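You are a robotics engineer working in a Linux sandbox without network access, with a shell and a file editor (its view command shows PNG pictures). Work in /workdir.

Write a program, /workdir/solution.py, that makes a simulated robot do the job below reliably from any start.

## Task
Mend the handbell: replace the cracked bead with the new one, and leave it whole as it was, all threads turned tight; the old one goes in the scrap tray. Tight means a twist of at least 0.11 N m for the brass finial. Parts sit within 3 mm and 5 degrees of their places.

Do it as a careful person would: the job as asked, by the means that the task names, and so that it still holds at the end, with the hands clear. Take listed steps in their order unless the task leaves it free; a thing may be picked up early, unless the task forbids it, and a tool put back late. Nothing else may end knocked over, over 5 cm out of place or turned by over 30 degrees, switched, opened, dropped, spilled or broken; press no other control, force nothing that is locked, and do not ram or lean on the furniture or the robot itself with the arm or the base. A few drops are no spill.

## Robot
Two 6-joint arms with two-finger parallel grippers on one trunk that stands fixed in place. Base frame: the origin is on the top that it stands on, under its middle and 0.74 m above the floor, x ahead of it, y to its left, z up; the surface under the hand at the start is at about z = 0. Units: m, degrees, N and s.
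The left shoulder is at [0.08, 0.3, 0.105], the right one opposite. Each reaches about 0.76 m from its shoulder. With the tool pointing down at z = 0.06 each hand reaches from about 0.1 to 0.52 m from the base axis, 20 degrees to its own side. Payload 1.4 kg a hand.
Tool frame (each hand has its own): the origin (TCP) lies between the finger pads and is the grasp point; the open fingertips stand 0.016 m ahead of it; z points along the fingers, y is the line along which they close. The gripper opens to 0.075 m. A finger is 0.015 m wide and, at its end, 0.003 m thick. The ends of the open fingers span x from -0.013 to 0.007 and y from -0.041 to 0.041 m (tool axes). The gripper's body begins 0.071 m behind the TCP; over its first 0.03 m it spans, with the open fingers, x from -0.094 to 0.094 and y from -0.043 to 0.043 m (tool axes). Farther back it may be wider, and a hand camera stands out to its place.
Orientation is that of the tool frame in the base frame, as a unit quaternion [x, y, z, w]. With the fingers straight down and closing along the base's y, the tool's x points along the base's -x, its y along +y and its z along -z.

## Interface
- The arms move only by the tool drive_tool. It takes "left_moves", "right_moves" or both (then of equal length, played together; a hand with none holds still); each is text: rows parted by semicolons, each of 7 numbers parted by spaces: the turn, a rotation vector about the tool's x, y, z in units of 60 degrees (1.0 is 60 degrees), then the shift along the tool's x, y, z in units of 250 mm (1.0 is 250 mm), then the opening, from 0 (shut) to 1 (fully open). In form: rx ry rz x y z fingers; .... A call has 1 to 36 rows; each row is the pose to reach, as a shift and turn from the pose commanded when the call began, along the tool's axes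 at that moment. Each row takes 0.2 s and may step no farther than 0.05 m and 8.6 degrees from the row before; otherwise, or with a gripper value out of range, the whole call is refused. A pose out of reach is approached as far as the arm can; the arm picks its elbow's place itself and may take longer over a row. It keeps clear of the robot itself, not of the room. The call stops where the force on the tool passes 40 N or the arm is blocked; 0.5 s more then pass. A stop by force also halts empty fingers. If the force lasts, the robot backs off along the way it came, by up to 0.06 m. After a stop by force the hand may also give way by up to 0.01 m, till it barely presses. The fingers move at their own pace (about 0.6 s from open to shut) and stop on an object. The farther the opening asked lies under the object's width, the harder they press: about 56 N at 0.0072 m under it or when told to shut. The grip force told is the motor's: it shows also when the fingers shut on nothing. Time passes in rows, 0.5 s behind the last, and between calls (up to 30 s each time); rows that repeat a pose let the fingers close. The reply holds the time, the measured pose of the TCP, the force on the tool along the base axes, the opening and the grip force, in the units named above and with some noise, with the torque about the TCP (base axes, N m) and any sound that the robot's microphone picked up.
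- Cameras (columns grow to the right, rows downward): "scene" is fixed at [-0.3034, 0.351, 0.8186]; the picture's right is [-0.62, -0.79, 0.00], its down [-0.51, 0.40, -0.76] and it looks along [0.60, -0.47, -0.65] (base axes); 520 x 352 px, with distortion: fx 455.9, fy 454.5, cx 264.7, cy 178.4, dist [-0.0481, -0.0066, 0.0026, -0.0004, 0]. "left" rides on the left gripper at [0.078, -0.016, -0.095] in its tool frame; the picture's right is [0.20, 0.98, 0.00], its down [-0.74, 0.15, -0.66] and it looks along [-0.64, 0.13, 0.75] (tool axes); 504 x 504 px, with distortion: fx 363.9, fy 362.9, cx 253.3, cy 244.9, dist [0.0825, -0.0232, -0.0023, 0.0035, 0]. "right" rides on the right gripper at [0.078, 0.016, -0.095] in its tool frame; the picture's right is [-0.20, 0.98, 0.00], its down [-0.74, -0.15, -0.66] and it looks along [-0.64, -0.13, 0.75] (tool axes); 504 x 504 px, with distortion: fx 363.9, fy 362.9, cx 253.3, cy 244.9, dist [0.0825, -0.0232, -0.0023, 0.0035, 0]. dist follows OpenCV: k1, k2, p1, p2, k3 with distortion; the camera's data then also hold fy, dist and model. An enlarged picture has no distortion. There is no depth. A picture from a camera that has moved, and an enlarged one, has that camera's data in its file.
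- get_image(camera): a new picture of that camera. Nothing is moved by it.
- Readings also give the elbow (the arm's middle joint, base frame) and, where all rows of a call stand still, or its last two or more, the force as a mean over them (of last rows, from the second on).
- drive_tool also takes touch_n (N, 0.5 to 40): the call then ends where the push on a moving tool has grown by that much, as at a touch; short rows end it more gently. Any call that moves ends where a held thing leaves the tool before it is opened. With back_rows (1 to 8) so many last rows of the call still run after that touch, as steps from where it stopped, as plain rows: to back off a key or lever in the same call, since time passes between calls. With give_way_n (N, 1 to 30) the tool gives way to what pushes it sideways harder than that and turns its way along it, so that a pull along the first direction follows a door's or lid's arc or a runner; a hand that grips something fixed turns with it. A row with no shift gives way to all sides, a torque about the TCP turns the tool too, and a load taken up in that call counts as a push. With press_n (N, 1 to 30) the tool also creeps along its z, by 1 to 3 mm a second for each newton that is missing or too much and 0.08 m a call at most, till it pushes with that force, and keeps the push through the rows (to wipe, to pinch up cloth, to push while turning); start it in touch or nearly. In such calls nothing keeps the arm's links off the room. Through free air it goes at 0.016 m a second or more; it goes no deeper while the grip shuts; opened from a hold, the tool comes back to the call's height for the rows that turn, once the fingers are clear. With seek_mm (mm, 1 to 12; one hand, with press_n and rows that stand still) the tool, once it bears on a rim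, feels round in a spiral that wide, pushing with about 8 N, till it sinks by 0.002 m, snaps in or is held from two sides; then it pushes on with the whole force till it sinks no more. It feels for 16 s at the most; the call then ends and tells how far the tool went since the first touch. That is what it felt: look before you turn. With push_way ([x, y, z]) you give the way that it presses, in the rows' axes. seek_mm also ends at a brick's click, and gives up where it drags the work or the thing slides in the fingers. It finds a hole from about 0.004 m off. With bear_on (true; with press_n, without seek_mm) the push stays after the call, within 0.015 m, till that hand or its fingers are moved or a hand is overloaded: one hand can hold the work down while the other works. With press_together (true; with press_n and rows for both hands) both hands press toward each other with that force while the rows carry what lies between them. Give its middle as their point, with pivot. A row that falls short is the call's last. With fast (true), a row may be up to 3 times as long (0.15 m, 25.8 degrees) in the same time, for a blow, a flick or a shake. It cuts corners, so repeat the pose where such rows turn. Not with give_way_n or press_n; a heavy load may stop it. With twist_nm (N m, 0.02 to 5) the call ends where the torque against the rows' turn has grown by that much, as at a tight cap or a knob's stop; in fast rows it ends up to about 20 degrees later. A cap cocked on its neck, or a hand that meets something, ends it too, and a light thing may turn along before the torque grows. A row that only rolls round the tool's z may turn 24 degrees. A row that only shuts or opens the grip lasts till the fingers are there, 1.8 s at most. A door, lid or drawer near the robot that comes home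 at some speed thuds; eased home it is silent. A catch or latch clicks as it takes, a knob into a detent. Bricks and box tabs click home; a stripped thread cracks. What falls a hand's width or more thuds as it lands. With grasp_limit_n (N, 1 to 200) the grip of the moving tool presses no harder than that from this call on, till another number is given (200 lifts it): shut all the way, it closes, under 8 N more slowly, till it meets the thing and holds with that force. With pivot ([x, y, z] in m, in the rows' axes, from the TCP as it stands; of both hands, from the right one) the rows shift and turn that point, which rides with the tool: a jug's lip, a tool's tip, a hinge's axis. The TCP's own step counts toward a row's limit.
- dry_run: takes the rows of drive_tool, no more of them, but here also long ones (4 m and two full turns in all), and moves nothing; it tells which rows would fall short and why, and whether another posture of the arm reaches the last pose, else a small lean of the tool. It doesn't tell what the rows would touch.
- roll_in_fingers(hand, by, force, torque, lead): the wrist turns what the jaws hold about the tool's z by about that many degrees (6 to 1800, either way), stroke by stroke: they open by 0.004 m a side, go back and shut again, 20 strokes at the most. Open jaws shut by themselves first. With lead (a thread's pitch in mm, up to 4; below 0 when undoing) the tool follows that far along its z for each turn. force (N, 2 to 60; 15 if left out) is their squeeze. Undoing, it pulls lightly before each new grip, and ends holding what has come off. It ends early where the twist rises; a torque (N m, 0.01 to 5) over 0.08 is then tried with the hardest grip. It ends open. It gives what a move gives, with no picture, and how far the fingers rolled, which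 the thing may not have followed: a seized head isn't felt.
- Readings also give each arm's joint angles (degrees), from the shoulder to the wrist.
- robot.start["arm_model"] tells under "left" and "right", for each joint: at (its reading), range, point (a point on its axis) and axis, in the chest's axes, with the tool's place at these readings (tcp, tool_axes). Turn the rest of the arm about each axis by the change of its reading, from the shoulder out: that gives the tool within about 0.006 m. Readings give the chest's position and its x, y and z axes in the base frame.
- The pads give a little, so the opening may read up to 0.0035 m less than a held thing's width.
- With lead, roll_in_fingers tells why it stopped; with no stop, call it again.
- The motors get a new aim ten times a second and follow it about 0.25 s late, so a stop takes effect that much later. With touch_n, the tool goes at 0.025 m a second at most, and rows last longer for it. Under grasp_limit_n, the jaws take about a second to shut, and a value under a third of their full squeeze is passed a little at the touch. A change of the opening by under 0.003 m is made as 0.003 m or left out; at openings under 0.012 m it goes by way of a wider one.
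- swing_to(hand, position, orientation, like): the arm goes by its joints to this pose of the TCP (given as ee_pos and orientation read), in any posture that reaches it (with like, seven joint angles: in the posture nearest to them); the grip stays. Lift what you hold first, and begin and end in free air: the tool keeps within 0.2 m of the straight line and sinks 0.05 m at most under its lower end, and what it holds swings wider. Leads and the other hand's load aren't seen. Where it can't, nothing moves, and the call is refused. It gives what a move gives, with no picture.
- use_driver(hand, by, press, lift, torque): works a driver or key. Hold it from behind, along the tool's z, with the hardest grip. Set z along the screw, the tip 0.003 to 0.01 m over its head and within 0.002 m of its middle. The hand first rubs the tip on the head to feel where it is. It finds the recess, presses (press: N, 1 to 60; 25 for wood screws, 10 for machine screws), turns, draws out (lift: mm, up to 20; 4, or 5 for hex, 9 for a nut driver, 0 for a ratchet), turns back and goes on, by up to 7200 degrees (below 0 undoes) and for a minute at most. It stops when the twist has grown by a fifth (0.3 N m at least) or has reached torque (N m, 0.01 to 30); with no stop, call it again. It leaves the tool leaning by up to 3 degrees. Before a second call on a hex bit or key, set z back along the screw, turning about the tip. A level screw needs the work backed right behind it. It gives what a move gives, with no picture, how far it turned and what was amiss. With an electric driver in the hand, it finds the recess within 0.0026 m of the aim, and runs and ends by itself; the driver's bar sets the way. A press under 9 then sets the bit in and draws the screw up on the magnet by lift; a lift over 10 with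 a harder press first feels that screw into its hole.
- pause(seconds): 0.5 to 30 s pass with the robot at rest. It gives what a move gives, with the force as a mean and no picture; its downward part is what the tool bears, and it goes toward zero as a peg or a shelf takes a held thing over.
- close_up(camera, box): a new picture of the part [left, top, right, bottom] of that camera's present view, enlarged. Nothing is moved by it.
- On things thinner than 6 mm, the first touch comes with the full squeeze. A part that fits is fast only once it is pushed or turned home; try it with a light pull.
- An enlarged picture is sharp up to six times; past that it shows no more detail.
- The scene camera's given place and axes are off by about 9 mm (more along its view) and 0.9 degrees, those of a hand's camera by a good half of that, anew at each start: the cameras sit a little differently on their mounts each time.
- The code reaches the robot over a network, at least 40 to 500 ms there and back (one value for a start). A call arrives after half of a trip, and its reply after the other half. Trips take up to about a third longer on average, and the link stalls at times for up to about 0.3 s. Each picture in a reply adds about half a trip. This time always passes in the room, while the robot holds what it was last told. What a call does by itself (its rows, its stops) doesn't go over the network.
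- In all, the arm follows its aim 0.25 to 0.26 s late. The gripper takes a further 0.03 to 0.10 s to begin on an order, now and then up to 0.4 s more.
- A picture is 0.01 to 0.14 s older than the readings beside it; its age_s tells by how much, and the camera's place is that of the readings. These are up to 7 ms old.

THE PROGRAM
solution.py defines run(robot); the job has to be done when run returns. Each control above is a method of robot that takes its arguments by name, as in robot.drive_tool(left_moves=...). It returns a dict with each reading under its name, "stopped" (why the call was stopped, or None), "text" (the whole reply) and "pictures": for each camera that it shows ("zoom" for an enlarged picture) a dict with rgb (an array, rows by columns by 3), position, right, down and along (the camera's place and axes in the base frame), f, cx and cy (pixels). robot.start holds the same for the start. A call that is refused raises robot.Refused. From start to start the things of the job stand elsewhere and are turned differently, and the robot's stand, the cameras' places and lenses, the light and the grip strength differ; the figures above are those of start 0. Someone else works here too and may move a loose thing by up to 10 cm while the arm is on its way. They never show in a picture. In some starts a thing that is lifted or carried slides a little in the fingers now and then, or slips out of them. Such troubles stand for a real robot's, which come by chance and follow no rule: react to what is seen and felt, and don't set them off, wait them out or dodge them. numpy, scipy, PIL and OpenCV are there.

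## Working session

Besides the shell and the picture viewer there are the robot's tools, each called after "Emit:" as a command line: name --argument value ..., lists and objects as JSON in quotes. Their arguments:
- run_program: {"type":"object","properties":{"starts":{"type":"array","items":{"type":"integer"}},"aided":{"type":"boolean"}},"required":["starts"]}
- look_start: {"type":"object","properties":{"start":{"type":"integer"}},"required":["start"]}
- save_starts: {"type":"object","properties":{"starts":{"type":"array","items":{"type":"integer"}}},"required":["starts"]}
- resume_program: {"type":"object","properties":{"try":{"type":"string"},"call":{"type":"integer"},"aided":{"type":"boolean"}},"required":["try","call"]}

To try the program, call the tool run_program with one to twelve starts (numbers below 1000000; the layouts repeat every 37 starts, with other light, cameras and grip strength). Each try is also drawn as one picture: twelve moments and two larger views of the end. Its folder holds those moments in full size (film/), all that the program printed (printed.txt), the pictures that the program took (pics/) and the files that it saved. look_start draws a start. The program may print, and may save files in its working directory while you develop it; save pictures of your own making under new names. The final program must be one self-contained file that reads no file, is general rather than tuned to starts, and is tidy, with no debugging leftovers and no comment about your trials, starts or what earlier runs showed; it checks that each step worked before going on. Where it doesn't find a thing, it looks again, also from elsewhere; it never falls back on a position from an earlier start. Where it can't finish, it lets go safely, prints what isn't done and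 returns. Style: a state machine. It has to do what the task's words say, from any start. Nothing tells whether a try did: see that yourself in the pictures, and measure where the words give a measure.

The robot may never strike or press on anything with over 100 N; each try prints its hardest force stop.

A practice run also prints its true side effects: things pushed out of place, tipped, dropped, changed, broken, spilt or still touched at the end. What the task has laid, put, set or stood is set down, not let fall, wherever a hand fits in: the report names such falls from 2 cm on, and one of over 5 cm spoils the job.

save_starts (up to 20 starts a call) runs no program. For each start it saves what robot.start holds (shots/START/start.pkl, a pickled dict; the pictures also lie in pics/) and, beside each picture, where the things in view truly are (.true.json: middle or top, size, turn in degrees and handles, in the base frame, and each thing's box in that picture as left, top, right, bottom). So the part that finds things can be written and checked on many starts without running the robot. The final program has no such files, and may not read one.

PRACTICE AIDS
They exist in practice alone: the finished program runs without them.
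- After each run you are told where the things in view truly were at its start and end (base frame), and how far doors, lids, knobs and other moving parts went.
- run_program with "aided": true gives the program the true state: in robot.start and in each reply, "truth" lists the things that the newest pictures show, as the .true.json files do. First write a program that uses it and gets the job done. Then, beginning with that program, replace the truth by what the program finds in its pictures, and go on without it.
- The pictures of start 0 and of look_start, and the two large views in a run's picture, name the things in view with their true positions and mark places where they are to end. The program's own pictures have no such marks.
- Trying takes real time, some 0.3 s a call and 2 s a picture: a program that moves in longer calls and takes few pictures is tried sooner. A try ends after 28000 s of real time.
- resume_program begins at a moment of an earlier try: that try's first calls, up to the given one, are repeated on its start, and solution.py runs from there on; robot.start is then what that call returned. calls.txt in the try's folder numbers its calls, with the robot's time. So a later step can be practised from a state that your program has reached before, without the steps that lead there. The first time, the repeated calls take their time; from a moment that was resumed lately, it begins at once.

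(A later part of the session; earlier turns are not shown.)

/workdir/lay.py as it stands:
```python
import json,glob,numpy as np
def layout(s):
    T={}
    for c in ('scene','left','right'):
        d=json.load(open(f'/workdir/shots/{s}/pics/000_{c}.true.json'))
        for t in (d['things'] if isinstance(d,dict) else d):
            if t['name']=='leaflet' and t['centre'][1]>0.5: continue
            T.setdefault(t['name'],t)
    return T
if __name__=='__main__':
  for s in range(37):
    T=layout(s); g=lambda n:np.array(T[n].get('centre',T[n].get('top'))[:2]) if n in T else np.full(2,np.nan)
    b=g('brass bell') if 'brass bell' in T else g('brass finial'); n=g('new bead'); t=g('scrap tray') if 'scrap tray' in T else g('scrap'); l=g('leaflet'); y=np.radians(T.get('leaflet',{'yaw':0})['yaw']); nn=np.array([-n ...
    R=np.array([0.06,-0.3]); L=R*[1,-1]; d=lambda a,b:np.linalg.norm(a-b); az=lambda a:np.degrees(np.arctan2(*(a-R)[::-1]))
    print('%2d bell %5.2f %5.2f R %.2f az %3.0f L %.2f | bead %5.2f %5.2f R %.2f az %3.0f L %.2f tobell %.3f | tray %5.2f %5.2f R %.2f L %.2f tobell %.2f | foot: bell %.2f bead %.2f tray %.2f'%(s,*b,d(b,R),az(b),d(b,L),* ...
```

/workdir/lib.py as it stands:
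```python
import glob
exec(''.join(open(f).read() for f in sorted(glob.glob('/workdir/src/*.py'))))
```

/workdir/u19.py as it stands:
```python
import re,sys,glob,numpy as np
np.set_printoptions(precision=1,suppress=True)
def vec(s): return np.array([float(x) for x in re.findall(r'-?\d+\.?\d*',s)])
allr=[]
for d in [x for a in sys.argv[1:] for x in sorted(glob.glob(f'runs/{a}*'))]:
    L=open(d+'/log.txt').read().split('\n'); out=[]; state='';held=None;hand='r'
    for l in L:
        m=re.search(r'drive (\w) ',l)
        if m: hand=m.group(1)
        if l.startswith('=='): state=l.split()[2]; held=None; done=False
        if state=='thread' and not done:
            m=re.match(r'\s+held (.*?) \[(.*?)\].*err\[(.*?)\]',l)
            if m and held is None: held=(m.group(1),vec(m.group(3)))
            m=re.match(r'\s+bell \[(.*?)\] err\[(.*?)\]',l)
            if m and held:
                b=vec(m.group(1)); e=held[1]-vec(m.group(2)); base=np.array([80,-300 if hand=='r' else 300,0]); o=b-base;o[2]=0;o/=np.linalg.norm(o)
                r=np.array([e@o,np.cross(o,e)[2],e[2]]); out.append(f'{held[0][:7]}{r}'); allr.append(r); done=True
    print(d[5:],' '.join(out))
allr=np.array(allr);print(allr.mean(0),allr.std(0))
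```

```bash
cd /workdir && sed -n 430,840p src/e_job.py
```

```text
        return tight(twists)

    def comes_off(self):
        """Lifts the finial and sees whether the beads stay behind; if not, it sets the bell down again."""
        arm, (p, R), lift = self.arm, self.arm.pose, TEST_LIFT
        arm.go(p + lift * UP, R, step=0.004, free=False)
        foot = self.held_pose()[0] - (self.seat(-1) + self.rise + lift / 2) * UP
        view = arm.look(box(foot, 0.018, self.seat(2) - lift, self.seat(-1) + lift))
        sighting = fit(view, self.bell_shapes()[4:6], foot, UP, prior(MM, 0.01), DEG, 9 * MM, finger_mask(view, arm))
        if sighting and sighting.share > 0.5 and (sighting.foot + self.seat(3) * (sighting.axis - UP))[2] < foot[2]:
            return True
        arm.go(p, R, step=0.004, free=False)
        return False

    def free_spots(self):
        """Places on the table where the hand has room to stand a part and to take it again, the best first."""
        arm, spots = self.arm, []
        columns = np.array(self.columns())
        for radius in np.arange(0.165, 0.41, 0.015):
            for azimuth in np.arange(-1.5, 1.5, 0.015 / radius):
                spot = arm.base + radius * heading(azimuth)
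                gap = (np.linalg.norm(columns[:, :2] - spot[:2], axis=1) - columns[:, 2]).min()
                if 0.11 < spot[0] < LEAFLET_FOOT - 0.045 and -0.43 < spot[1] < 0.38 and gap > 0.024 and norm(spot - self.bell) > 0.085:
                    crowding = max(0.042 - gap, 0) + (max(0.08 - norm(spot - self.new.place), 0) if self.new.place is not None else 0)
                    spots.append((norm(spot - self.bell) + 10 * crowding + 2 * max(0.24 - radius, radius - 0.34, 0), spot))
        for _, spot in sorted(spots, key=lambda item: item[0]):
            plain = [self.finial.grasp(spot + height * UP, facing(arm, spot)) for height in (HOVER, -0.012)]
            if clearance(plain, hull(0.045), columns, 0).min() > ROOM_ENOUGH and arm.can_follow(plain):
                yield spot

    def setting_down(self):
        """A free spot and the attitude in which to put the held part there: upright, or so that it rights itself.

        If the grip does not allow that, it is laid on its side, to be gripped anew.
        """
        arm, spheres, columns, yaws = self.arm, hull(0.04), self.columns(), [0, -40, 40, -80, 80]
        spots = self.free_spots()
        nearest = list(islice(spots, 6))
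        plans = [(nearest, (0, -8, 8, -15, 15), yaws), (nearest, (90, -90), yaws[::-1]), (chain(nearest, spots), (None,), yaws)]
        for spot, tilt, yaw in ((spot, *rest) for some, *turns in plans for spot in some for rest in product(*turns)):
            R = facing(arm, spot, yaw * DEG)
            if tilt is not None:
                R = self.carrying(spot, facing(arm, spot, yaw * DEG, upright_pitch(self.grip[1])))[1] @ turn([0, tilt * DEG, 0])
            poses = [self.setting(spot + height * UP, R) for height in (HOVER, 0)]
            if off_table(poses[-1], spheres) and clearance(poses, spheres, columns, 0).min() > ROOM_ENOUGH and arm.can_follow(poses):
                return spot, R
        raise Trouble(f"there is no room for the {self.held.name}")

    def grasps(self, part):
        """Attitudes in which the hand can take a part off the table, the best first. They square up to a lying part."""
        arm, options = self.arm, []
        columns, spheres = self.columns(part), hull(part.width + PLAY)
        out, axis = flat(part.place) - arm.base, UP if part is self.cracked else part.axis
        askew = (bearing(axis) - bearing(out)) % (15 * DEG) * part.lying
        for lean, yaw, pitch in product((0, -15, 15, -30), np.arange(-105, 91, 15) * DEG + askew,
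                                        range(-35, 51, 5) if part.lying else range(0, 51, 10)):
            R = turn(lean * DEG * np.cross(unit(out), UP)) @ facing(arm, part.place, yaw, pitch * DEG)
            poses, held = [part.grasp(part.place + height * UP, R) for height in (HOVER, 0)], part.axis_in_hand(R, axis)
            gap = clearance(poses, spheres, columns, part.place[0]).min() if off_table(poses[-1], spheres) else 0
            if gap > MM:
                options.append((abs(yaw) / (90 * DEG) + abs(lean) / 5 + abs(upright_pitch(held) - part.pitch) / (8 * DEG)
                                + 30 * max(abs(held[1]) - 0.1, 0) + max(ROOM_ENOUGH - gap, 0) / (2 * MM), poses))
        options = (poses for _, poses in sorted(options, key=lambda option: option[0]) if arm.reaches(poses))
        return (poses[0][1] for poses in islice(options, 60) if arm.can_follow(poses))

    def threading_attitude(self):
        """The attitude in which the held part can go down the rod, or None if it must be gripped anew."""
        def suits(R):
            return self.arm.can_follow([self.carrying(self.bell + height * UP, R) for height in (OVER_ROD, self.seat())])

        if self.held is self.finial and self.grip[1] @ attitude(0, TURNING_PITCH)[2] < np.cos(13 * DEG):
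            return None
        yaws = [30, 15] * (self.held is self.finial) + YAWS
        return self.attitude_for(self.bell, suits, yaws=yaws) if 3 * DEG < upright_pitch(self.grip[1]) < 42 * DEG else None

    # States

    def retract(self):
        """Lifts both hands above all things and out of the fixed camera's view."""
        for arm in self.arms[::-1]:
            self.arm = arm
            arm.go(flat(arm.pose[0]) + (TRAVEL_HEIGHT + 0.01) * UP, facing(arm, arm.pose[0]))
            self.rest()

    def find_bell(self):
        for view in self.surveys():
            for lead in candidates(view, self.bell_shapes(), [0.27, 0.0], 0.45)[:2]:
                nearer = min(self.arms, key=lambda arm: norm(lead - arm.base) + 0.03 * arm.side)
                if nearer is not self.arm and not self.surveyed:
                    self.rest()
                    self.arm = nearer
                self.stand_off(lead)
                if self.held is None:
                    self.arm.note_fingertips(self.arm.look())
                    self.arm.learn()
                sighting = self.search_bell(lead, 0.1, ANYHOW)
                if sighting:
                    self.arm.note_standing(sighting, moved=True)
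                    self.bell = self.arm.learn()
                    return None if self.surveyed else self.calibrate
        raise Trouble("the bell is nowhere to be seen")

    def calibrate(self):
        """Looks at the bell from several sides, to learn where the hand and its camera truly are."""
        arm = self.arm
        for yaw, pitch, back, height in CALIBRATION_VIEWS:
            R = facing(arm, self.bell, yaw * DEG, pitch * DEG)
            poses = [(self.bell + MM * (height * UP + share * back * unit(flat(R[:, 0]))), R) for share in (1, 0.7, 0.4)]
            pose = next((pose for pose in poses if self.has_room([pose], self.bell)), None)
            if pose is None:
                continue
            self.travel(*pose)
            sighting = self.sight_bell(ANYHOW, 8 * MM) or self.search_bell(self.bell, 0.12, ANYHOW)
            if sighting:
                arm.note_standing(sighting, moved=norm(flat(sighting.foot - self.bell)) > 0.025)
                arm.note_fingertips(arm.look(box(arm.pose[0] + 0.012 * R[:, 2], 0.035, 0, 0)))
                self.bell = arm.learn()
        if len(arm.sightings) < 4:
            self.bell = None
            raise Trouble("the bell cannot be seen well")

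    def survey(self):
        """Sets the fixed camera right by the bell, and finds the tray and the new bead."""
        self.rest()
        for lead in candidates(self.scene(), self.bell_shapes(), self.bell, 0.06)[:1]:
            self.overview.pos = self.overview.pos - (lead - flat(self.bell))
        self.search_tray()
        self.find_part(self.new)
        self.surveyed = True

    def unscrew(self):
        """Turns the finial until it comes off. The last strokes end where the hand can lift it."""
        low, high = self.stroke_range()
        self.tight = False
        undone, tried = self.rise / THREAD_PITCH, THREAD_TURNS - 0.25
        for _ in range(MOST_STROKES):
            end = high if undone + (high - low) / (2 * np.pi) < tried else min(high, 30 * DEG)
            self.grip_finial(low)
            self.screw(end - low)
            undone += (end - low) / (2 * np.pi)
            if undone > tried and self.comes_off():
                self.stack.pop()
                self.rise = 0.0
                self.arm.go(*self.carrying(self.bell + OVER_ROD * UP, facing(self.arm, self.bell, end / 2)))
                return None
        raise Trouble("the finial does not come off")

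    def take_off(self):
        """Lifts the top bead off the rod. For the lowest, the hand leans further, to keep off the rod's tip."""
        arm, part = self.arm, self.stack[-1]
        feet = self.bell + OVER_ROD * UP, self.top_foot()
        R = self.attitude_for(self.bell, lambda R: arm.can_follow([part.grasp(foot, R) for foot in feet]),
                              (30, 34, 27) if len(self.stack) == 1 else (20, 15, 25))
        if R is None:
            raise Trouble(f"the {part.name} is out of reach")
        self.travel(*part.grasp(feet[0], R), part.width + PLAY + 0.004)
        arm.go(*part.grasp(self.locate_top(), R))
        self.close_on(part, self.locate_top, R)
        self.stack.pop()
        arm.rise(OVER_ROD - self.seat(), step=0.012)

    def park(self):
        """Puts the held part on a free spot of the table."""
        arm, part = self.arm, self.held
        spot, R = self.setting_down()
        self.travel(*self.setting(spot + HOVER * UP, R))
        before = self.grip[1]
        self.see_held()
        if before @ self.grip[1] < np.cos(8 * DEG):
            raise Trouble(f"the {part.name} has turned in the fingers")
        view = arm.look(box(spot, 0.04, 0, 0.02))
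        for other in self.on_table():
            for lead in candidates(view, [other.shape()], spot, 0.028, self.known_things(view, None) | self.held_mask(view)):
                sighting = fit(view, [other.shape()], lead, UP, *ON_TABLE, 4 * MM, finger_mask(view, arm))
                if sighting and sighting.share > 0.6:
                    other.settle(sighting)
                    raise Trouble(f"the {other.name} is in the way")
        arm.go(*self.setting(spot + 0.004 * UP, R), step=0.015)
        arm.go(*self.setting(spot - MM * UP, R), step=0.002, free=False)
        foot, axis = self.held_pose()
        part.place = part.last_seen = flat(foot + part.height / 2 * axis)
        self.let_go(HOVER)
        if axis[2] > np.cos(5 * DEG):
            self.learn_level(part)
        self.see_part(part)

    def learn_level(self, part):
        """The size of a part that has just been stood on the table shows how high the hand truly is there."""
        view = self.arm.look(box(part.place, 0.022, 0, part.height))
        sighting = fit(view, [part.shape()], part.place, UP, prior(4 * MM, 4 * MM), 3 * DEG, 4 * MM, finger_mask(view, self.arm))
        if sighting and sighting.score > 0.75 and abs(sighting.foot[2]) < 5 * MM:
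            self.arm.note_standing(sighting, moved=True)
            self.arm.learn()

    def scrap(self):
        """Lays the cracked bead in the tray."""
        arm, part = self.arm, self.cracked

        def poses(R):
            return [self.setting(self.tray + height * UP, R) for height in (0.045, 0.004)]

        self.see_tray()
        self.see_held()
        R = self.attitude_for(self.tray, lambda R: self.has_room(poses(R), self.tray, part), (30, 40, 20, 50, 10, 0))
        if R is None:
            raise Trouble("the tray is out of reach")
        self.travel(*poses(R)[0])
        view = arm.look()
        floor = view.pixel(self.tray + 0.004 * UP + 0.02 * np.array([heading(k * np.pi / 4) for k in range(8)]))
        if sample(view.colour("red"), floor).mean() < 0.7:
            raise Trouble("the tray is not where it was")
        arm.go(*poses(R)[1], step=0.008, free=False)
        part.last_seen = self.tray
        self.let_go(0.05)
        self.scrapped = self.see_tray()

    def fetch(self):
        """Takes the part that is needed next off the table."""
        arm, part = self.arm, self.wanted[len(self.stack)] if self.scrapped else self.cracked
        if part is self.cracked and self.see_tray():
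            part.place, self.scrapped = None, True
            return None
        if part.place is None:
            self.find_part(part)
        place, axis = part.place, part.axis
        for R in self.grasps(part):
            with suppress(Trouble):
                self.travel(*part.grasp(place + HOVER * UP, R), part.width + PLAY)
                break
        else:
            part.false_leads.append(place)
            part.place, part.axis = None, UP
            raise Trouble(f"the {part.name} is out of reach")
        self.see_part(part)
        if norm(part.place - place) > 0.008 or abs(part.axis @ axis) < np.cos(15 * DEG):
            raise Trouble(f"the {part.name} is not as it was")

        def locate():
            self.see_part(part, JUST_SEEN)
            return part.place

        arm.follow([part.grasp(part.place + height * UP, R) for height in np.linspace(HOVER, 0, 5)], free=False)
        self.close_on(part, locate, R)
        arm.rise(HOVER, step=0.012)
        self.see_held()

    def thread(self):
        """Sets the held part on the rod's tip. If it misses, the way that the tip has tilted it tells where to aim next."""
        arm, part, R = self.arm, self.held, self.threading_attitude()
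        if R is None or self.regrip:
            return self.park
        self.travel(*self.carrying(self.bell + OVER_ROD * UP, R))
        self.see_held()
        if self.held_pose()[1][2] < np.cos(8 * DEG):
            raise Trouble(f"the {part.name} has turned in the fingers")
        self.see_bell()
        part.last_seen, outward = self.bell, -unit(flat(R[:, 0]))
        tip = self.bell + TIP * UP + part.aim_off * outward
        arm.settle(*self.carrying(tip + 0.004 * UP, R), 0.7 * MM, step=0.006)
        short = arm.go(*self.carrying(tip - (0.003 if part is self.finial else 0.006) * UP, R), step=0.003, free=False)[2]
        self.see_held()
        if short < 2 * MM and self.held_pose()[1][2] > np.cos(12 * DEG):
            if self.start_thread() if part is self.finial else self.lead_down():
                return None
        arm.go(flat(arm.pose[0]) + self.carrying(tip + 0.012 * UP, R)[0][2] * UP, arm.pose[1], step=0.008, free=False)
        self.see_held()
        part.misses, tilt = part.misses + 1, self.held_pose()[1] @ outward
        searching = (0, 2.2, -2.2, 4.4, -4.4)[part.misses % 5] * MM
        part.aim_off = part.aim_off - 2.2 * MM * np.sign(tilt) if abs(tilt) > np.sin(8 * DEG) else searching
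        self.regrip = part.misses % 3 == 0
        raise Trouble(f"the {part.name} does not go on the rod")

    def lead_down(self):
        """Leads the held bead down to its seat and leaves it there, if it is seen to be on the rod."""
        arm, part = self.arm, self.held
        p, R = self.carrying(flat(self.held_pose()[0]) + (self.seat() + MM) * UP, arm.pose[1])
        short = max((FINGER_ROOM - (p - self.bell - TIP * UP) @ R[:, 2]) / R[2, 2], 0)
        arm.go(p + short * UP, R, step=0.008, free=False)
        bell = self.sight_bell((prior(3 * MM, 2 * MM), 3 * DEG), 6 * MM)
        if bell is None or norm(np.cross(self.held_pose()[0] - bell.foot, bell.axis)) > 6 * MM:
            return False
        self.stack.append(part)
        self.let_go(OVER_ROD - self.seat(-1) - short)
        if not self.sight_on_rod(part, arm.look(box(self.top_foot(), 0.018, -0.005, 0.03)), -1):
            self.lost = part
            raise Trouble(f"the {part.name} is not seen on the rod")
        return True

    def start_thread(self):
        """Gives the finial its first turn. Returns whether it took that easily and then holds at a light pull."""
        arm, (p, R), centre = self.arm, self.arm.pose, self.held_pose()[0]
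        angle = next((angle for angle in np.radians([-85, -70, -55, -40]) if arm.can_follow(
            [(centre + turn(k * UP) @ (p - centre) + lift * UP, turn(k * UP) @ R)
             for k, lift in ((angle / 2, 0), (angle * 1.05, 0), (angle * 1.05, TEST_LIFT))])), -30 * DEG)
        self.rise = THREAD_TURNS * THREAD_PITCH
        if self.screw(angle, feel=True):
            self.screw(turn_vector(R @ arm.pose[1].T)[2] + 20 * DEG)
            return False
        self.stack.append(self.finial)
        if self.comes_off():
            self.stack.pop()
        return self.finial in self.stack

    def tighten(self):
        """Screws the finial down until the twist is well over what is asked."""
        low, high = self.stroke_range()
        for _ in range(MOST_STROKES):
            self.grip_finial(high)
            if self.screw(low - high, feel=self.rise < 0.85 * THREAD_PITCH):
                self.tight = True
                self.let_go(0.035)
                return None
        raise Trouble("the finial does not get tight")

    def inspect(self):
        """Looks whether the finial is home and the cracked bead lies in the tray."""
        sightings = (self.sight_on_rod(self.finial, view, -1) for view in self.rod_views(TIP - 0.01, TIP + 0.02))
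        sighting = next(filter(None, sightings), None)
        if sighting is None:
            self.lost = self.finial
            raise Trouble("the finial is not seen on the rod")
        self.rise = max(sighting.foot[2] - self.bell[2] - self.seat(-1), 0)
        if self.rise > 1.2 * MM:
            return self.unscrew
        self.done = self.scrapped = self.see_tray()

    def recover(self):
        """Gets the hand free after a step that failed."""
        arm = self.arm
        if self.held and (self.held in self.stack or not self.holding()):
            self.lost, self.held = self.held, None
            self.lost.last_seen = flat(arm.pose[0])
        if self.held is None and arm.opening < 0.03:
            arm.fingers(0.042)
        by_rod = self.bell is not None and norm(flat(arm.pose[0] - self.bell)) < 0.045
        lift = (OVER_ROD + 0.025 if by_rod else HOVER + 0.02) - arm.pose[0][2]
        if lift > 0.004:
            arm.follow(self.way_up(lift))

    def take_stock(self):
        """Sees whether a part that has left the fingers is on the rod, or else where on the table."""
        part = self.lost
        if part in self.stack:
            self.stack.remove(part)
        views = self.rod_views(self.seat(), self.seat() + part.height)
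        on_rod = norm(flat(part.last_seen - self.bell)) < 0.085 and any(self.sight_on_rod(part, view, None) for view in views)
        self.lost = part.place = None
        if on_rod:
            self.stack.append(part)
            return
        if part is self.finial:
            self.rise, self.tight = 0.0, False
        if part is not self.cracked:
            self.find_part(part)

    def choose(self):
        """The state that comes next, by how things stand."""
        if self.done:
            return None
        if self.bell is None:
            return self.find_bell
        if not self.surveyed:
            return self.survey if len(self.arm.sightings) > 3 else self.calibrate
        if self.lost:
            return self.take_stock
        if self.held is self.cracked:
            return self.scrap
        if self.held and self.held not in self.stack:
            return self.thread if self.scrapped and self.held is self.wanted[len(self.stack)] else self.park
        if self.cracked in self.stack:
            return self.unscrew if self.stack[-1] is self.finial else self.take_off
        if self.stack != self.wanted or not self.scrapped:
            return self.fetch
        return self.inspect if self.tight else self.tighten

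    def wind_up(self):
        """Puts down what is still held, takes the hand clear and tells what is not done."""
        for step in [self.rest] if self.done else [self.recover, self.park] * 2 + [self.recover, self.rest]:
            if self.held or step != self.park:
                with suppress(Trouble, self.robot.Refused):
                    step()
        undone = [f"the {part.name} is not on the rod" for part in self.wanted if part not in self.stack]
        undone += ["the finial is not tight"] * (not self.tight) + ["the cracked bead is not in the tray"] * (not self.scrapped)
        print("The bell is mended." if self.done else "Not done: " + ("; ".join(undone) or "the last check") + ".")

    def run(self, state):
        for _ in range(MOST_STEPS):
            if state is None:
                break
            progress = len(self.stack), self.scrapped, self.surveyed
            try:
                state = state() or self.choose()
            except (Trouble, self.robot.Refused) as trouble:
                self.troubles, self.in_a_row = self.troubles + 1, self.in_a_row + 1
                if self.troubles > MOST_TROUBLES or self.in_a_row > MOST_IN_A_ROW:
                    print(f"Giving up: {trouble}.")
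                    break
                state = self.recover
            if progress != (len(self.stack), self.scrapped, self.surveyed):
                self.in_a_row = 0
        self.wind_up()


def run(robot):
    job = Job(robot)
    job.run(job.retract)
```

```bash
cd /workdir && cat u24.py && python u24.py && cat u18.py | head -80
```

```text
import pickle,json,glob,numpy as np
np.set_printoptions(precision=2,suppress=True)
for s in range(37):
    st=pickle.load(open(f'shots/{s}/start.pkl','rb')); T={}
    for f in glob.glob(f'shots/{s}/**/*.true.json',recursive=True):
        d=json.load(open(f)); d=d if isinstance(d,list) else d.get('things',d)
        for t in d: T.setdefault(t['name'],[]).append(t)
    g=lambda n: np.array(T[n][0].get('centre',T[n][0].get('top')))[:2] if n in T else None
    jar=T.get('pink bead stock jar'); rot=jar[0]['yaw']+81 if jar else None
    lf={(round(t['centre'][0],2),round(t['centre'][1],2),t['yaw']) for t in T.get('leaflet',[])}
    print(s,'L',np.array(st['left_ee_pos']),'R',np.array(st['right_ee_pos']),'rot',rot,'jar',g('pink bead stock jar'),'bell',g('brass bell'),'bead',g('new bead'),'tray',g('scrap') if 'scrap' in T else g('scrap tray'),sorted(lf,key=lambda x:abs(x[1]))[:1])
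0 L [0.4  0.3  0.13] R [ 0.4  -0.3   0.13] rot None jar None bell [ 0.24 -0.08] bead [ 0.24 -0.17] tray [0.39 0.11] [(0.51, -0.22, -81.0)]
1 L [0.4  0.3  0.12] R [ 0.4  -0.3   0.13] rot 0.0 jar [ 0.63 -0.41] bell [ 0.26 -0.14] bead [ 0.21 -0.17] tray [0.36 0.05] [(0.55, -0.03, -90.0)]
2 L [0.31 0.3  0.18] R [ 0.4  -0.3   0.13] rot 45.0 jar [ 0.77 -0.09] bell [ 0.17 -0.03] bead [ 0.26 -0.13] tray [0.13 0.14] [(0.45, 0.13, -54.0)]
3 L [0.4  0.3  0.13] R [ 0.4  -0.3   0.13] rot 0.0 jar [ 0.63 -0.46] bell [ 0.34 -0.1 ] bead [ 0.31 -0.19] tray [0.28 0.04] [(0.6, 0.05, -91.0)]
4 L [0.4  0.3  0.13] R [ 0.4  -0.3   0.13] rot None jar None bell [ 0.32 -0.36] bead [ 0.24 -0.37] tray [ 0.31 -0.17] [(0.52, -0.24, -82.0)]
5 L [0.4  0.3  0.12] R [ 0.4  -0.3   0.13] rot None jar None bell [ 0.19 -0.1 ] bead [ 0.12 -0.14] tray [0.29 0.06] [(0.52, -0.18, -94.0)]
6 L [0.4  0.3  0.12] R [ 0.31 -0.3   0.13] rot 0.0 jar [ 0.53 -0.46] bell [ 0.24 -0.1 ] bead [ 0.22 -0.22] tray [0.24 0.16] [(0.45, -0.11, -80.0)]
7 L [0.4  0.3  0.13] R [ 0.39 -0.22  0.13] rot 0.0 jar [ 0.53 -0.56] bell [ 0.13 -0.05] bead [ 0.1  -0.18] tray [ 0.3  -0.12] [(0.49, -0.13, -90.0)]
8 L [0.4  0.3  0.12] R [ 0.4  -0.3   0.13] rot None jar None bell [ 0.17 -0.07] bead [ 0.24 -0.09] tray [0.34 0.11] [(0.55, -0.17, -94.0)]
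9 L [0.4  0.3  0.12] R [ 0.4  -0.3   0.13] rot None jar None bell [ 0.18 -0.06] bead [ 0.26 -0.21] tray None [(0.6, -0.25, -106.0)]
10 L [0.4  0.3  0.13] R [ 0.4  -0.3   0.13] rot None jar None bell [ 0.29 -0.1 ] bead [ 0.29 -0.15] tray [0.37 0.05] []
11 L [0.4  0.3  0.13] R [ 0.4  -0.3   0.13] rot 0.0 jar [ 0.58 -0.46] bell [ 0.31 -0.1 ] bead [ 0.31 -0.21] tray [0.23 0.04] [(0.52, -0.03, -87.0)]
12 L [0.4  0.3  0.12] R [ 0.31 -0.3   0.13] rot None jar None bell [ 0.27 -0.19] bead [ 0.24 -0.37] tray [0.29 0.01] [(0.43, -0.31, -90.0)]
13 L [0.4  0.3  0.13] R [ 0.4  -0.3   0.13] rot None jar None bell [ 0.36 -0.21] bead [ 0.41 -0.28] tray [ 0.21 -0.08] [(0.55, -0.14, -89.0)]
14 L [0.4  0.3  0.12] R [ 0.39 -0.22  0.13] rot 0.0 jar [ 0.53 -0.51] bell [ 0.28 -0.03] bead [ 0.29 -0.22] tray [ 0.14 -0.04] [(0.48, -0.14, -86.0)]
15 L [0.4  0.3  0.12] R [ 0.4  -0.3   0.13] rot None jar None bell [ 0.31 -0.1 ] bead [ 0.3  -0.19] tray [0.33 0.09] []
16 L [0.4  0.3  0.13] R [ 0.4  -0.3   0.13] rot 0.0 jar [ 0.68 -0.41] bell [ 0.31 -0.08] bead [ 0.25 -0.17] tray [0.37 0.1 ] [(0.57, 0.11, -87.0)]
17 L [0.4  0.3  0.13] R [ 0.4  -0.3   0.13] rot 0.0 jar [ 0.63 -0.46] bell [ 0.31 -0.08] bead [ 0.35 -0.14] tray [0.28 0.04] [(0.54, 0.06, -78.0)]
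18 L [0.4  0.3  0.12] R [ 0.4  -0.3   0.13] rot None jar None bell [ 0.2  -0.04] bead [ 0.31 -0.19] tray [0.34 0.06] [(0.57, -0.12, -81.0)]
19 L [0.4  0.3  0.13] R [ 0.4  -0.3   0.13] rot 0.0 jar [ 0.63 -0.36] bell [ 0.25 -0.08] bead [ 0.2  -0.04] tray [0.34 0.04] [(0.53, 0.03, -94.0)]
20 L [0.4  0.3  0.13] R [ 0.31 -0.3   0.13] rot 0.0 jar [ 0.53 -0.46] bell [0.24 0.01] bead [ 0.21 -0.21] tray [ 0.12 -0.09] [(0.45, -0.06, -98.0)]
21 L [0.4  0.3  0.12] R [ 0.4  -0.3   0.13] rot 0.0 jar [ 0.58 -0.41] bell [ 0.14 -0.09] bead [ 0.23 -0.13] tray [0.36 0.01] [(0.55, -0.06, -90.0)]
22 L [0.4  0.3  0.13] R [ 0.4  -0.3   0.13] rot 0.0 jar [ 0.63 -0.51] bell [ 0.12 -0.08] bead [ 0.22 -0.12] tray [ 0.38 -0.07] [(0.59, -0.04, -89.0)]
23 L [0.4  0.3  0.12] R [ 0.4  -0.3   0.13] rot 0.0 jar [ 0.63 -0.51] bell [ 0.33 -0.2 ] bead [ 0.33 -0.27] tray [ 0.35 -0.03] [(0.58, -0.16, -91.0)]
24 L [0.4  0.3  0.12] R [ 0.4  -0.3   0.13] rot None jar None bell [ 0.14 -0.11] bead None tray [0.34 0.06] [(0.52, -0.2, -85.0)]
25 L [0.4  0.3  0.11] R [ 0.4  -0.3   0.13] rot None jar None bell [0.19 0.01] bead [ 0.29 -0.11] tray [0.43 0.08] []
26 L [0.4  0.3  0.13] R [ 0.31 -0.3   0.13] rot 0.0 jar [ 0.53 -0.56] bell [ 0.15 -0.12] bead [ 0.25 -0.25] tray [0.24 0.06] [(0.45, -0.12, -101.0)]
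27 L [0.4  0.3  0.13] R [ 0.31 -0.3   0.13] rot None jar None bell [ 0.1  -0.13] bead [ 0.13 -0.21] tray [0.29 0.06] [(0.45, -0.19, -89.0)]
28 L [0.4  0.3  0.12] R [ 0.4  -0.3   0.13] rot None jar None bell [ 0.19 -0.02] bead [ 0.3  -0.22] tray [0.39 0.11] [(0.6, -0.12, -76.0)]
29 L [0.4  0.3  0.13] R [ 0.4  -0.3   0.13] rot 0.0 jar [ 0.58 -0.46] bell [ 0.23 -0.12] bead [ 0.28 -0.2 ] tray [0.33 0.02] [(0.53, 0.0, -85.0)]
30 L [0.4  0.3  0.13] R [ 0.4  -0.3   0.13] rot None jar None bell [ 0.12 -0.06] bead [ 0.18 -0.24] tray [0.34 0.01] [(0.51, -0.28, -99.0)]
31 L [0.4  0.3  0.13] R [ 0.31 -0.3   0.13] rot 0.0 jar [ 0.53 -0.41] bell [0.27 0.19] bead [ 0.24 -0.03] tray [0.14 0.04] [(0.48, -0.05, -96.0)]
32 L [0.4  0.3  0.12] R [ 0.4  -0.3   0.13] rot 0.0 jar [ 0.53 -0.41] bell [0.28 0.06] bead [ 0.27 -0.09] tray [0.24 0.21] [(0.46, 0.01, -89.0)]
33 L [0.4  0.3  0.13] R [ 0.4  -0.3   0.13] rot 0.0 jar [ 0.68 -0.51] bell [ 0.14 -0.1 ] bead [ 0.22 -0.2 ] tray [ 0.33 -0.02] [(0.62, -0.14, -83.0)]
34 L [0.4  0.3  0.13] R [ 0.4  -0.3   0.13] rot 0.0 jar [ 0.68 -0.46] bell [ 0.31 -0.15] bead [ 0.4  -0.17] tray [0.42 0.01] [(0.62, -0.15, -84.0)]
35 L [0.4  0.3  0.13] R [ 0.4  -0.3   0.13] rot None jar None bell [ 0.32 -0.32] bead [ 0.4  -0.32] tray [ 0.4  -0.12] [(0.61, -0.05, -91.0)]
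36 L [0.4  0.3  0.13] R [ 0.4  -0.3   0.13] rot None jar None bell [ 0.28 -0.1 ] bead [ 0.14 -0.23] tray [0.34 0.06] [(0.55, -0.05, -84.0)]
from lib import *
from lay import layout
import pickle,sys,time
class Fake:
    Refused=KeyError
    def __init__(s,st): s.start=st; s.n=0
    def dry_run(s,**k): s.n+=1; return {'every row is in reach':1}
def jump(a,p,R,w=None):
    q=a.solve(p,R,None,0); assert q is not None
    a.joints=q-a.offsets(q); a.reading=a.aim=a.chain.forward(a.joints)[:2]
    if w: a.width=a.opening=w
def follow(a,poses,opening=None,free=True):
    q=a.true_joints
    for pose in poses: q=a.chain.inverse(*pose,q)[0]
    a.joints=q-a.offsets(q); a.reading=a.aim=a.chain.forward(a.joints)[:2]
    if opening is not None: a.width=a.opening=np.ravel(opening)[-1]
    return np.zeros(3)
Arm.follow=follow; Arm.fingers=lambda a,w,**k:(setattr(a,'width',w),setattr(a,'opening',w))
def setup(s):
    T=layout(s); g=lambda n:flat(np.array(T[n].get('centre',T[n].get('top'))))
    j=Job(Fake(pickle.load(open(f'shots/{s}/start.pkl','rb'))))
    j.bell=g('brass bell' if 'brass bell' in T else 'brass finial'); j.tray=g('scrap tray' if 'scrap tray' in T else 'scrap')
    j.new.place=g('new bead') if 'new bead' in T else None
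    j.arm=min(j.arms,key=lambda a:norm(j.bell-a.base)+0.03*a.side); jump(j.arm,*post(j.arm,0,0.25),0.04); return j
def desc(a,R,p): return '%+.0f/%.0f'%(((bearing(-R[:,0])-bearing(p-a.base))/DEG+180)%360-180,upright_pitch(R[2])/DEG)
if __name__=='__main__':
  for s in map(int,sys.argv[1:]) if sys.argv[1:] else range(37):
    try: j=setup(s)
    except KeyError as e: print(s,'unknown',e); continue
    a=j.arm; out=[]; t=time.time()
    try:
        while j.stack:
            part=j.stack[-1]; foot=j.top_foot(); R=facing(a,j.bell,0,part.pitch if len(j.stack)>1 else 30*DEG)
            j.travel(*part.grasp(j.bell+OVER_ROD*UP,facing(a,j.bell)),part.width); j.stack.pop()
            j.held,j.grip=part,(R.T@(foot-part.grasp(foot,R)[0]),R.T@UP)
            if part is j.cracked: break
            spot,R=j.setting_down(); j.travel(*j.setting(spot+HOVER*UP,R)); part.place=spot; j.held=None; out.append('r%.0f d%.0f'%(norm(spot-a.base)*100,norm(spot-j.bell)*100))
        out.append('spare %d'%len(list(islice(j.free_spots(),3))))
        pose=lambda R:(j.tray+0.095*UP+0.06*unit(flat(R[:,0])),R); R=j.attitude_for(j.tray,lambda R:j.has_room([pose(R)],j.tray),(20,30,10))
        out.append('see '+(desc(a,R,j.tray) if R is not None else 'NONE'))
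        if R is not None: j.travel(*pose(R))
        poses=lambda R:[j.setting(j.tray+h*UP,R) for h in (0.045,0.004)]; R=j.attitude_for(j.tray,lambda R:j.has_room(poses(R),j.tray,j.cracked),(30,40,20,50,10,0))
        out.append('scrap '+(desc(a,R,j.tray) if R is not None else 'NONE')); j.travel(*poses(R)[0]); j.held=None
        for part in j.wanted:
            if part.place is not None:
                for k,R in enumerate(j.grasps(part)):
                    with suppress(Trouble): j.travel(*part.grasp(part.place+HOVER*UP,R),part.width+PLAY); break
                else: raise Trouble('no grasp '+part.name)
                out.append(desc(a,R,part.place)+'!'*min(k,3)); part.place=None
            j.travel(*part.grasp(j.bell+OVER_ROD*UP,facing(a,j.bell)),part.width); j.stack.append(part)
    except Exception as e: out.append('FAIL '+repr(e))
    print(s,a.hand[0],' '.join(out),'%.0fs'%(time.time()-t))
```

```bash
cd /workdir && cat dev.py mk.py lg.sh && ls tries 2>/dev/null | tail -20; ls; python u19.py 045
```

```text
# ======================= development hooks (never part of the final program)
import pickle, io, time, traceback, os
np.set_printoptions(precision=1, suppress=True, linewidth=200)
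class Spy:
    def __init__(s, robot, n=0):
        s.r, s.start, s.n, s.truth, s.t, s.last = robot, robot.start, n, {}, 0, None
        s.Refused = robot.Refused; s.note(robot.start); s.pics = 0
    def note(s, r):
        for t in r.get('truth') or []:
            n = t['name']
            if n == 'silver fluted bead' or n == 'leaflet':
                continue
            s.truth[n] = t
        if r.get('truth'): s.silver = [t for t in r['truth'] if t['name'] == 'silver fluted bead']
        s.t = r.get('time_s', s.t)
    def __getattr__(s, name):
        def call(**k):
            r = getattr(s.r, name)(**k); s.n += 1; s.note(r); s.last = r
            if name == 'drive_tool':
                h = 'left' if 'left_moves' in k else 'right'
                snd = [l for l in r['text'].split('\n') if 'sound' in l or 'hear' in l]
                o = {a: b for a, b in k.items() if 'moves' not in a and a != 'push_way'}
                L(f"  #{s.n} drive {h[0]} {k[h+'_moves'].count(';')+1} {o or ''} p{np.array(r[h+'_ee_pos'])*1000} w{r[h+'_grip_width']*1000:.1f} F{np.array(r[h+'_ft_force'])} Tz{r[h+'_wrist_torque'][2]:.2f} {r['stopped'] or ''} {snd or ''}", {a: b for a, b in r.items() if not a.startswith(('left_', 'right_', 'chest')) and 'joints allow' not in a and a not in ('time_s', 'pictures', 'truth', 'text', 'stopped', 'taken')} or '')
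            if name == 'dry_run' and 'every row is in reach' not in r:
                L(f"  #{s.n} dry", [str(b)[:110] for a, b in r.items() if 'short' in a])
            return r
        return call
LOG = None; SPY = None; JOB = None; FITS = []
def L(*a):
    print(*a, file=LOG); LOG.flush()
def tru(name):
    t = SPY.truth.get(name)
    return None if t is None else np.array(t.get('centre', t.get('top'))) * 1000
NAMES = {'cracked bead': 'cracked bead', 'new bead': 'new bead', 'finial': 'brass finial', 'green bead': 'green barrel bead', 'orange bead': 'orange faceted bead'}
def true_part(part, near):
    ts = [SPY.truth.get(NAMES[part.name])] if part.name in NAMES else getattr(SPY, 'silver', [])
    ts = [t for t in ts if t]
    if not ts: return ''
    c = (near + part.height / 2 * UP); t = min(ts, key=lambda t: norm(t['centre'] - c))
    return f"err{(c - t['centre']) * 1000} tilt {t['tilt']} yaw {t['yaw']}"
_fit = fit
def fit(view, shapes, foot, axis, shift, tilt, reach, hidden):
    s = _fit(view, shapes, foot, axis, shift, tilt, reach, hidden)
    if abs(tilt - 10 * DEG) < 1e-9: return s
    L(f"  #{SPY.n} fit {shapes[-1][1]}x{len(shapes)} ", None if s is None else f"d{(s.foot - foot) * 1000} axis{s.axis[:2] / DEG} n{s.matched} share {s.share:.2f} {s.score:.2f}")
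    if SAVE:
        im = np.clip(view.rgb[..., ::-1], 0, 255).astype('u1').copy()
        f, a = (foot, axis) if s is None else (s.foot, s.axis)
        for o, c in shapes:
            for u in view.pixel(contour(o, f, a, view.pos, 0.001)[0]):
                if view.holds(u): cv2.circle(im, (int(round(u[0])), int(round(u[1]))), 1, (0, 0, 255) if s is None else (0, 255, 0), -1)
        if hidden is not None: cv2.drawContours(im, cv2.findContours(hidden, cv2.RETR_LIST, cv2.CHAIN_APPROX_NONE)[0], -1, (255, 128, 0), 1)
        cv2.imwrite(f'fit_{SPY.n:04d}.jpg', im); cv2.imwrite(f'raw_{SPY.n:04d}.png', np.clip(view.rgb[..., ::-1] * 0.85, 0, 255).astype('u1'))
        FITS.append(dict(args=(foot, axis, shift, tilt, reach), mask=cv2.imencode('.png', hidden)[1], hand=JOB.arm.hand, cast=JOB.arm.cast, file=SPY.n, n=SPY.n, joints=view.joints, f=view.f, centre=view.centre, pos=view.pos, R=view.R, shapes=shapes, foot=f, axis=a, ok=s is not None, truth=dict(SPY.truth), state=STATE, w=JOB.arm.width, pose=JOB.arm.pose, cov=None if s is None else s.covariance))
    return s
_any = fit_anyhow
def fit_anyhow(view, shape, middle, shift, hidden, on_table):
    s = _any(view, shape, middle, shift, hidden, on_table)
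    L(f"  #{SPY.n} anyhow", s and f"d{(s.foot + s.axis * shape[0][-1, 1] / 2 - middle) * 1000} tilt {np.degrees(np.arccos(s.axis[2])):.0f} az {bearing(s.axis) / DEG:.0f} share {s.share:.2f} {s.score:.2f}")
    return s
def after(name, f):
    g = getattr(Job, name)
    def w(self, *a, **k):
        r = g(self, *a, **k); f(self, r, *a); return r
    w.__name__ = name; setattr(Job, name, w)
def bell_note(j):
    t = SPY.truth.get('brass bell'); f = SPY.truth.get('brass finial')
    return f"{j.bell * 1000}" + (f" err{j.bell * 1000 + [0, 0, 77] - tru('brass bell')} tilt {t['tilt']} yaw {t['yaw']}" if t else '') + (f" finial z {f['centre'][2]} yaw {f['yaw']}" if f else '')
after('see_bell', lambda j, r, *a: L('   bell', bell_note(j)))
after('see_part', lambda j, r, p, *a: L('   part', p.name, p.place * 1000, f'lying {np.degrees(np.arccos(p.axis[2])):.0f} az {bearing(p.axis) / DEG:.0f}' * int(p.lying), true_part(p, p.place)))
after('see_held', lambda j, r, *a: L('   held', j.held.name, j.grip[0] * 1000, f'pitch {upright_pitch(j.grip[1]) / DEG:.0f} roll {j.grip[1][1] / DEG:.0f}', true_part(j.held, j.held_pose()[0] + j.held.height / 2 * (j.held_pose()[1] - UP))))
after('calibrate', lambda j, r: L('   errors', j.arm.errors[:9] / DEG, j.arm.errors[9:12] * 1000, j.arm.errors[12:] / DEG, len(j.arm.sightings), len(j.arm.fingertips), bell_note(j)))
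after('inspect', lambda j, r: print('rise %.2f' % (j.rise * 1000), 'troubles', j.troubles))
_pt = Arm.press_and_turn
def press_and_turn(s, centre, angle, next_step):
    r = _pt(s, centre, angle, next_step); L('   twists', round(r[0] / DEG), round(float(np.median(JOB.free_twists)), 3), [round(float(t), 2) for t in r[1]], 'grip', SPY.last[s.hand + '_grasp_force'])
    if next_step(r[1]) == 0: print('tight', round(float(np.median(JOB.free_twists)), 2), [round(float(t), 2) for t in r[1][-8:]], 'grip', SPY.last[s.hand + '_grasp_force'])
    return r
Arm.press_and_turn = press_and_turn
after('learn_level', lambda j, r, p: L('   errors', j.arm.errors[:9] / DEG, j.arm.errors[9:12] * 1000, j.arm.errors[12:] / DEG))
after('see_tray', lambda j, r: L('   tray', r, j.tray * 1000, tru('scrap')))
after('comes_off', lambda j, r: L('   comes off', r, bell_note(j)))
after('survey', lambda j, r: L('   tray', j.tray * 1000, tru('scrap tray'), 'bead', j.new.place * 1000, tru('new bead')))
class P(pickle.Pickler):
    def persistent_id(s, o):
        if o is SPY: return 'robot'
        if isinstance(o, View): o.colours = {}
        if isinstance(o, type) and globals().get(o.__name__) is o and o.__name__ in ('Job', 'Arm', 'Chain', 'Part', 'View', 'Sighting'): return o.__name__
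class U(pickle.Unpickler):
    def persistent_load(s, i): return SPY if i == 'robot' else globals()[i]
class Stop(BaseException): pass
STATE = ''; COUNT = {}
def staged(name):
    g = getattr(Job, name)
    def w(self, *a):
        global STATE
        if a: return g(self, *a)
        STATE = name; COUNT[name] = COUNT.get(name, 0) + 1
        with open(f'ck_{SPY.n:04d}_{name}.pkl', 'wb') as f: P(f).dump(self)
        L(f'== #{SPY.n} {name} t={SPY.t:.0f} held={self.held and self.held.name} stack={len(self.stack)}')
        if UNTIL in (name, f'{name}{COUNT[name]}'): raise Stop
        try: return g(self)
        except (Trouble, SPY.Refused) as t:
            L('!! trouble', t); print(f'#{SPY.n} {name}: {str(t)[:90]}'); raise
    w.__name__ = name; setattr(Job, name, w)
for _n in STATES:
    if hasattr(Job, _n): staged(_n)
def run(robot):
    global LOG, SPY, JOB
    LOG = open('log.txt', 'w'); t0 = time.process_time()
    SPY = Spy(robot, int(os.path.basename(RESUME)[3:7]) if RESUME else 0)
    JOB = U(open(RESUME, 'rb')).load() if RESUME else Job(SPY)
    for p in JOB.wanted + [JOB.cracked]:
        for k, v in dict(axis=UP, misses=0, aim_off=0.0).items(): p.__dict__.setdefault(k, v)
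    try:
        if EXTRA: exec(open(EXTRA).read(), globals())
        else: JOB.run(getattr(JOB, os.path.basename(RESUME)[8:-4]) if RESUME else JOB.retract)
    except Stop: pass
    except Trouble: L(traceback.format_exc())
    except Exception: L(traceback.format_exc()); print(traceback.format_exc()[-500:])
    pickle.dump(FITS, open('fits.pkl', 'wb'))
    print(f'calls {SPY.n} t {SPY.t:.0f} cpu {time.process_time() - t0:.0f} last {STATE}')
import sys,glob
a=dict(x.split('=') for x in sys.argv[1:] if '=' in x)
s=''.join(open(f).read() for f in sorted(glob.glob('/workdir/src/*.py')))
if 'final' not in sys.argv:
    r=a.get('resume','')
    if r:
        d,n=r.split(':'); r=glob.glob(f'/workdir/runs/{d}*/ck_{int(n):04d}_*')[0]; print(r)
    s+=f"\nRESUME={r!r}; UNTIL={a.get('until','')!r}; SAVE={a.get('save','1')}; EXTRA={a.get('extra','') and '/workdir/'+a['extra']!r}\n"
    s+="STATES='retract find_bell calibrate survey unscrew take_off park scrap fetch thread tighten inspect recover take_stock'.split()\n"+open('/workdir/dev.py').read()
open('/workdir/solution.py','w').write(s); compile(s,'s','exec')
#!/bin/bash
# lg.sh run from to [pattern to drop]
awk -v a=$2 -v b=$3 'match($0,/#[0-9]+/){n=substr($0,RSTART+1,RLENGTH-1)+0} n>=a&&n<=b' /workdir/runs/$1/log.txt | sed -E "s/ +\{\"[a-z]+ joints allow.*//; s/, \"[a-z]+ joints allow.*//; s/ +/ /g" | grep -vE "${4:-ZZZ}" | cut -c1-${W:-170}
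base.py
dev.py
e1.py
e10.py
e11.py
e12.py
e2.py
e3.py
e4.py
e43.py
e5.py
e6.py
e7.py
e8.py
e9.py
ed.py
help0.py
kin.py
lay.py
lg.sh
lib.py
mk.py
mont.py
o1.txt
o2.txt
p1.py
p2.py
p3.py
pics
rect.py
runs
shots
solution.py
src
src_024
src_034
src_040
src_041
src_045
start0
survey.py
t1.py
t2.py
t3.py
t4.py
t5.py
t6.py
t7.py
t8.py
t9.py
u1.py
u10.py
u11.py
u12.py
u13.py
u14.py
u15.py
u16.py
u17.py
u18.py
u19.py
u2.py
u20.py
u21.py
u22.py
u23.py
u24.py
u3.py
u4.py
u5.py
u6.py
u7.py
u8.py
u9.py
v
vis0.py
x0.py
x1.py
x2.py
x3.py
x4.py
x5.py
x6.py
x7.py
x8.py
045_start14 new bea[ 1.  -0.  -1.6] lower s[ 0.4  0.  -0.4] green b[ 0.4  0.4 -0.3] orange [ 0.3  0.2 -1.1] upper s[ 0.4 -0.2 -0.7] finial[ 1.  -0.1 -0.8]
045_start19 
045_start2 
045_start24 new bea[-1.1 -0.1  0. ] lower s[-1.4 -0.5  0.2] green b[-0.8  0.3  0.4] orange [ 0.4 -0.1 -0.3] upper s[-0.6  0.4  0.5] finial[-0.3 -1.2  0.8]
045_start30 new bea[-0.4  0.   0.4] lower s[-0.9  0.9  0.7] green b[-1.6  0.5  1.1] orange [-0.7  0.7  1. ] upper s[-0.9  0.1  0.7] finial[-0.9  0.5  0.2]
045_start5 new bea[-0.5  0.1  0.3] lower s[ 0.4 -0.3  0.3] green b[-0.3  0.5  0.2] orange [-0.8  0.1 -0.1] upper s[ 0.1 -0.2 -0.2] finial[ 0.1 -0.8 -0.3]
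045_start7 new bea[-0.5 -0.4  0.6] lower s[-0.3  0.5  1.3] green b[-1.1  0.8  0.6] orange [-0.8  1.2  0.7] upper s[-1.2 -0.1  0.9] finial[-0.1  0.4  0. ]
045_start9 new bea[ 0.1 -0.6 -0.3] lower s[-0.2  0.1 -0.1] green b[ 0.4 -0.   0.1] orange [0.1 0.9 0.1] upper s[-0.4  0.2  0.3] finial[ 0.2 -0.  -0.4]
[-0.3  0.1  0.1] [0.7 0.5 0.6]
```

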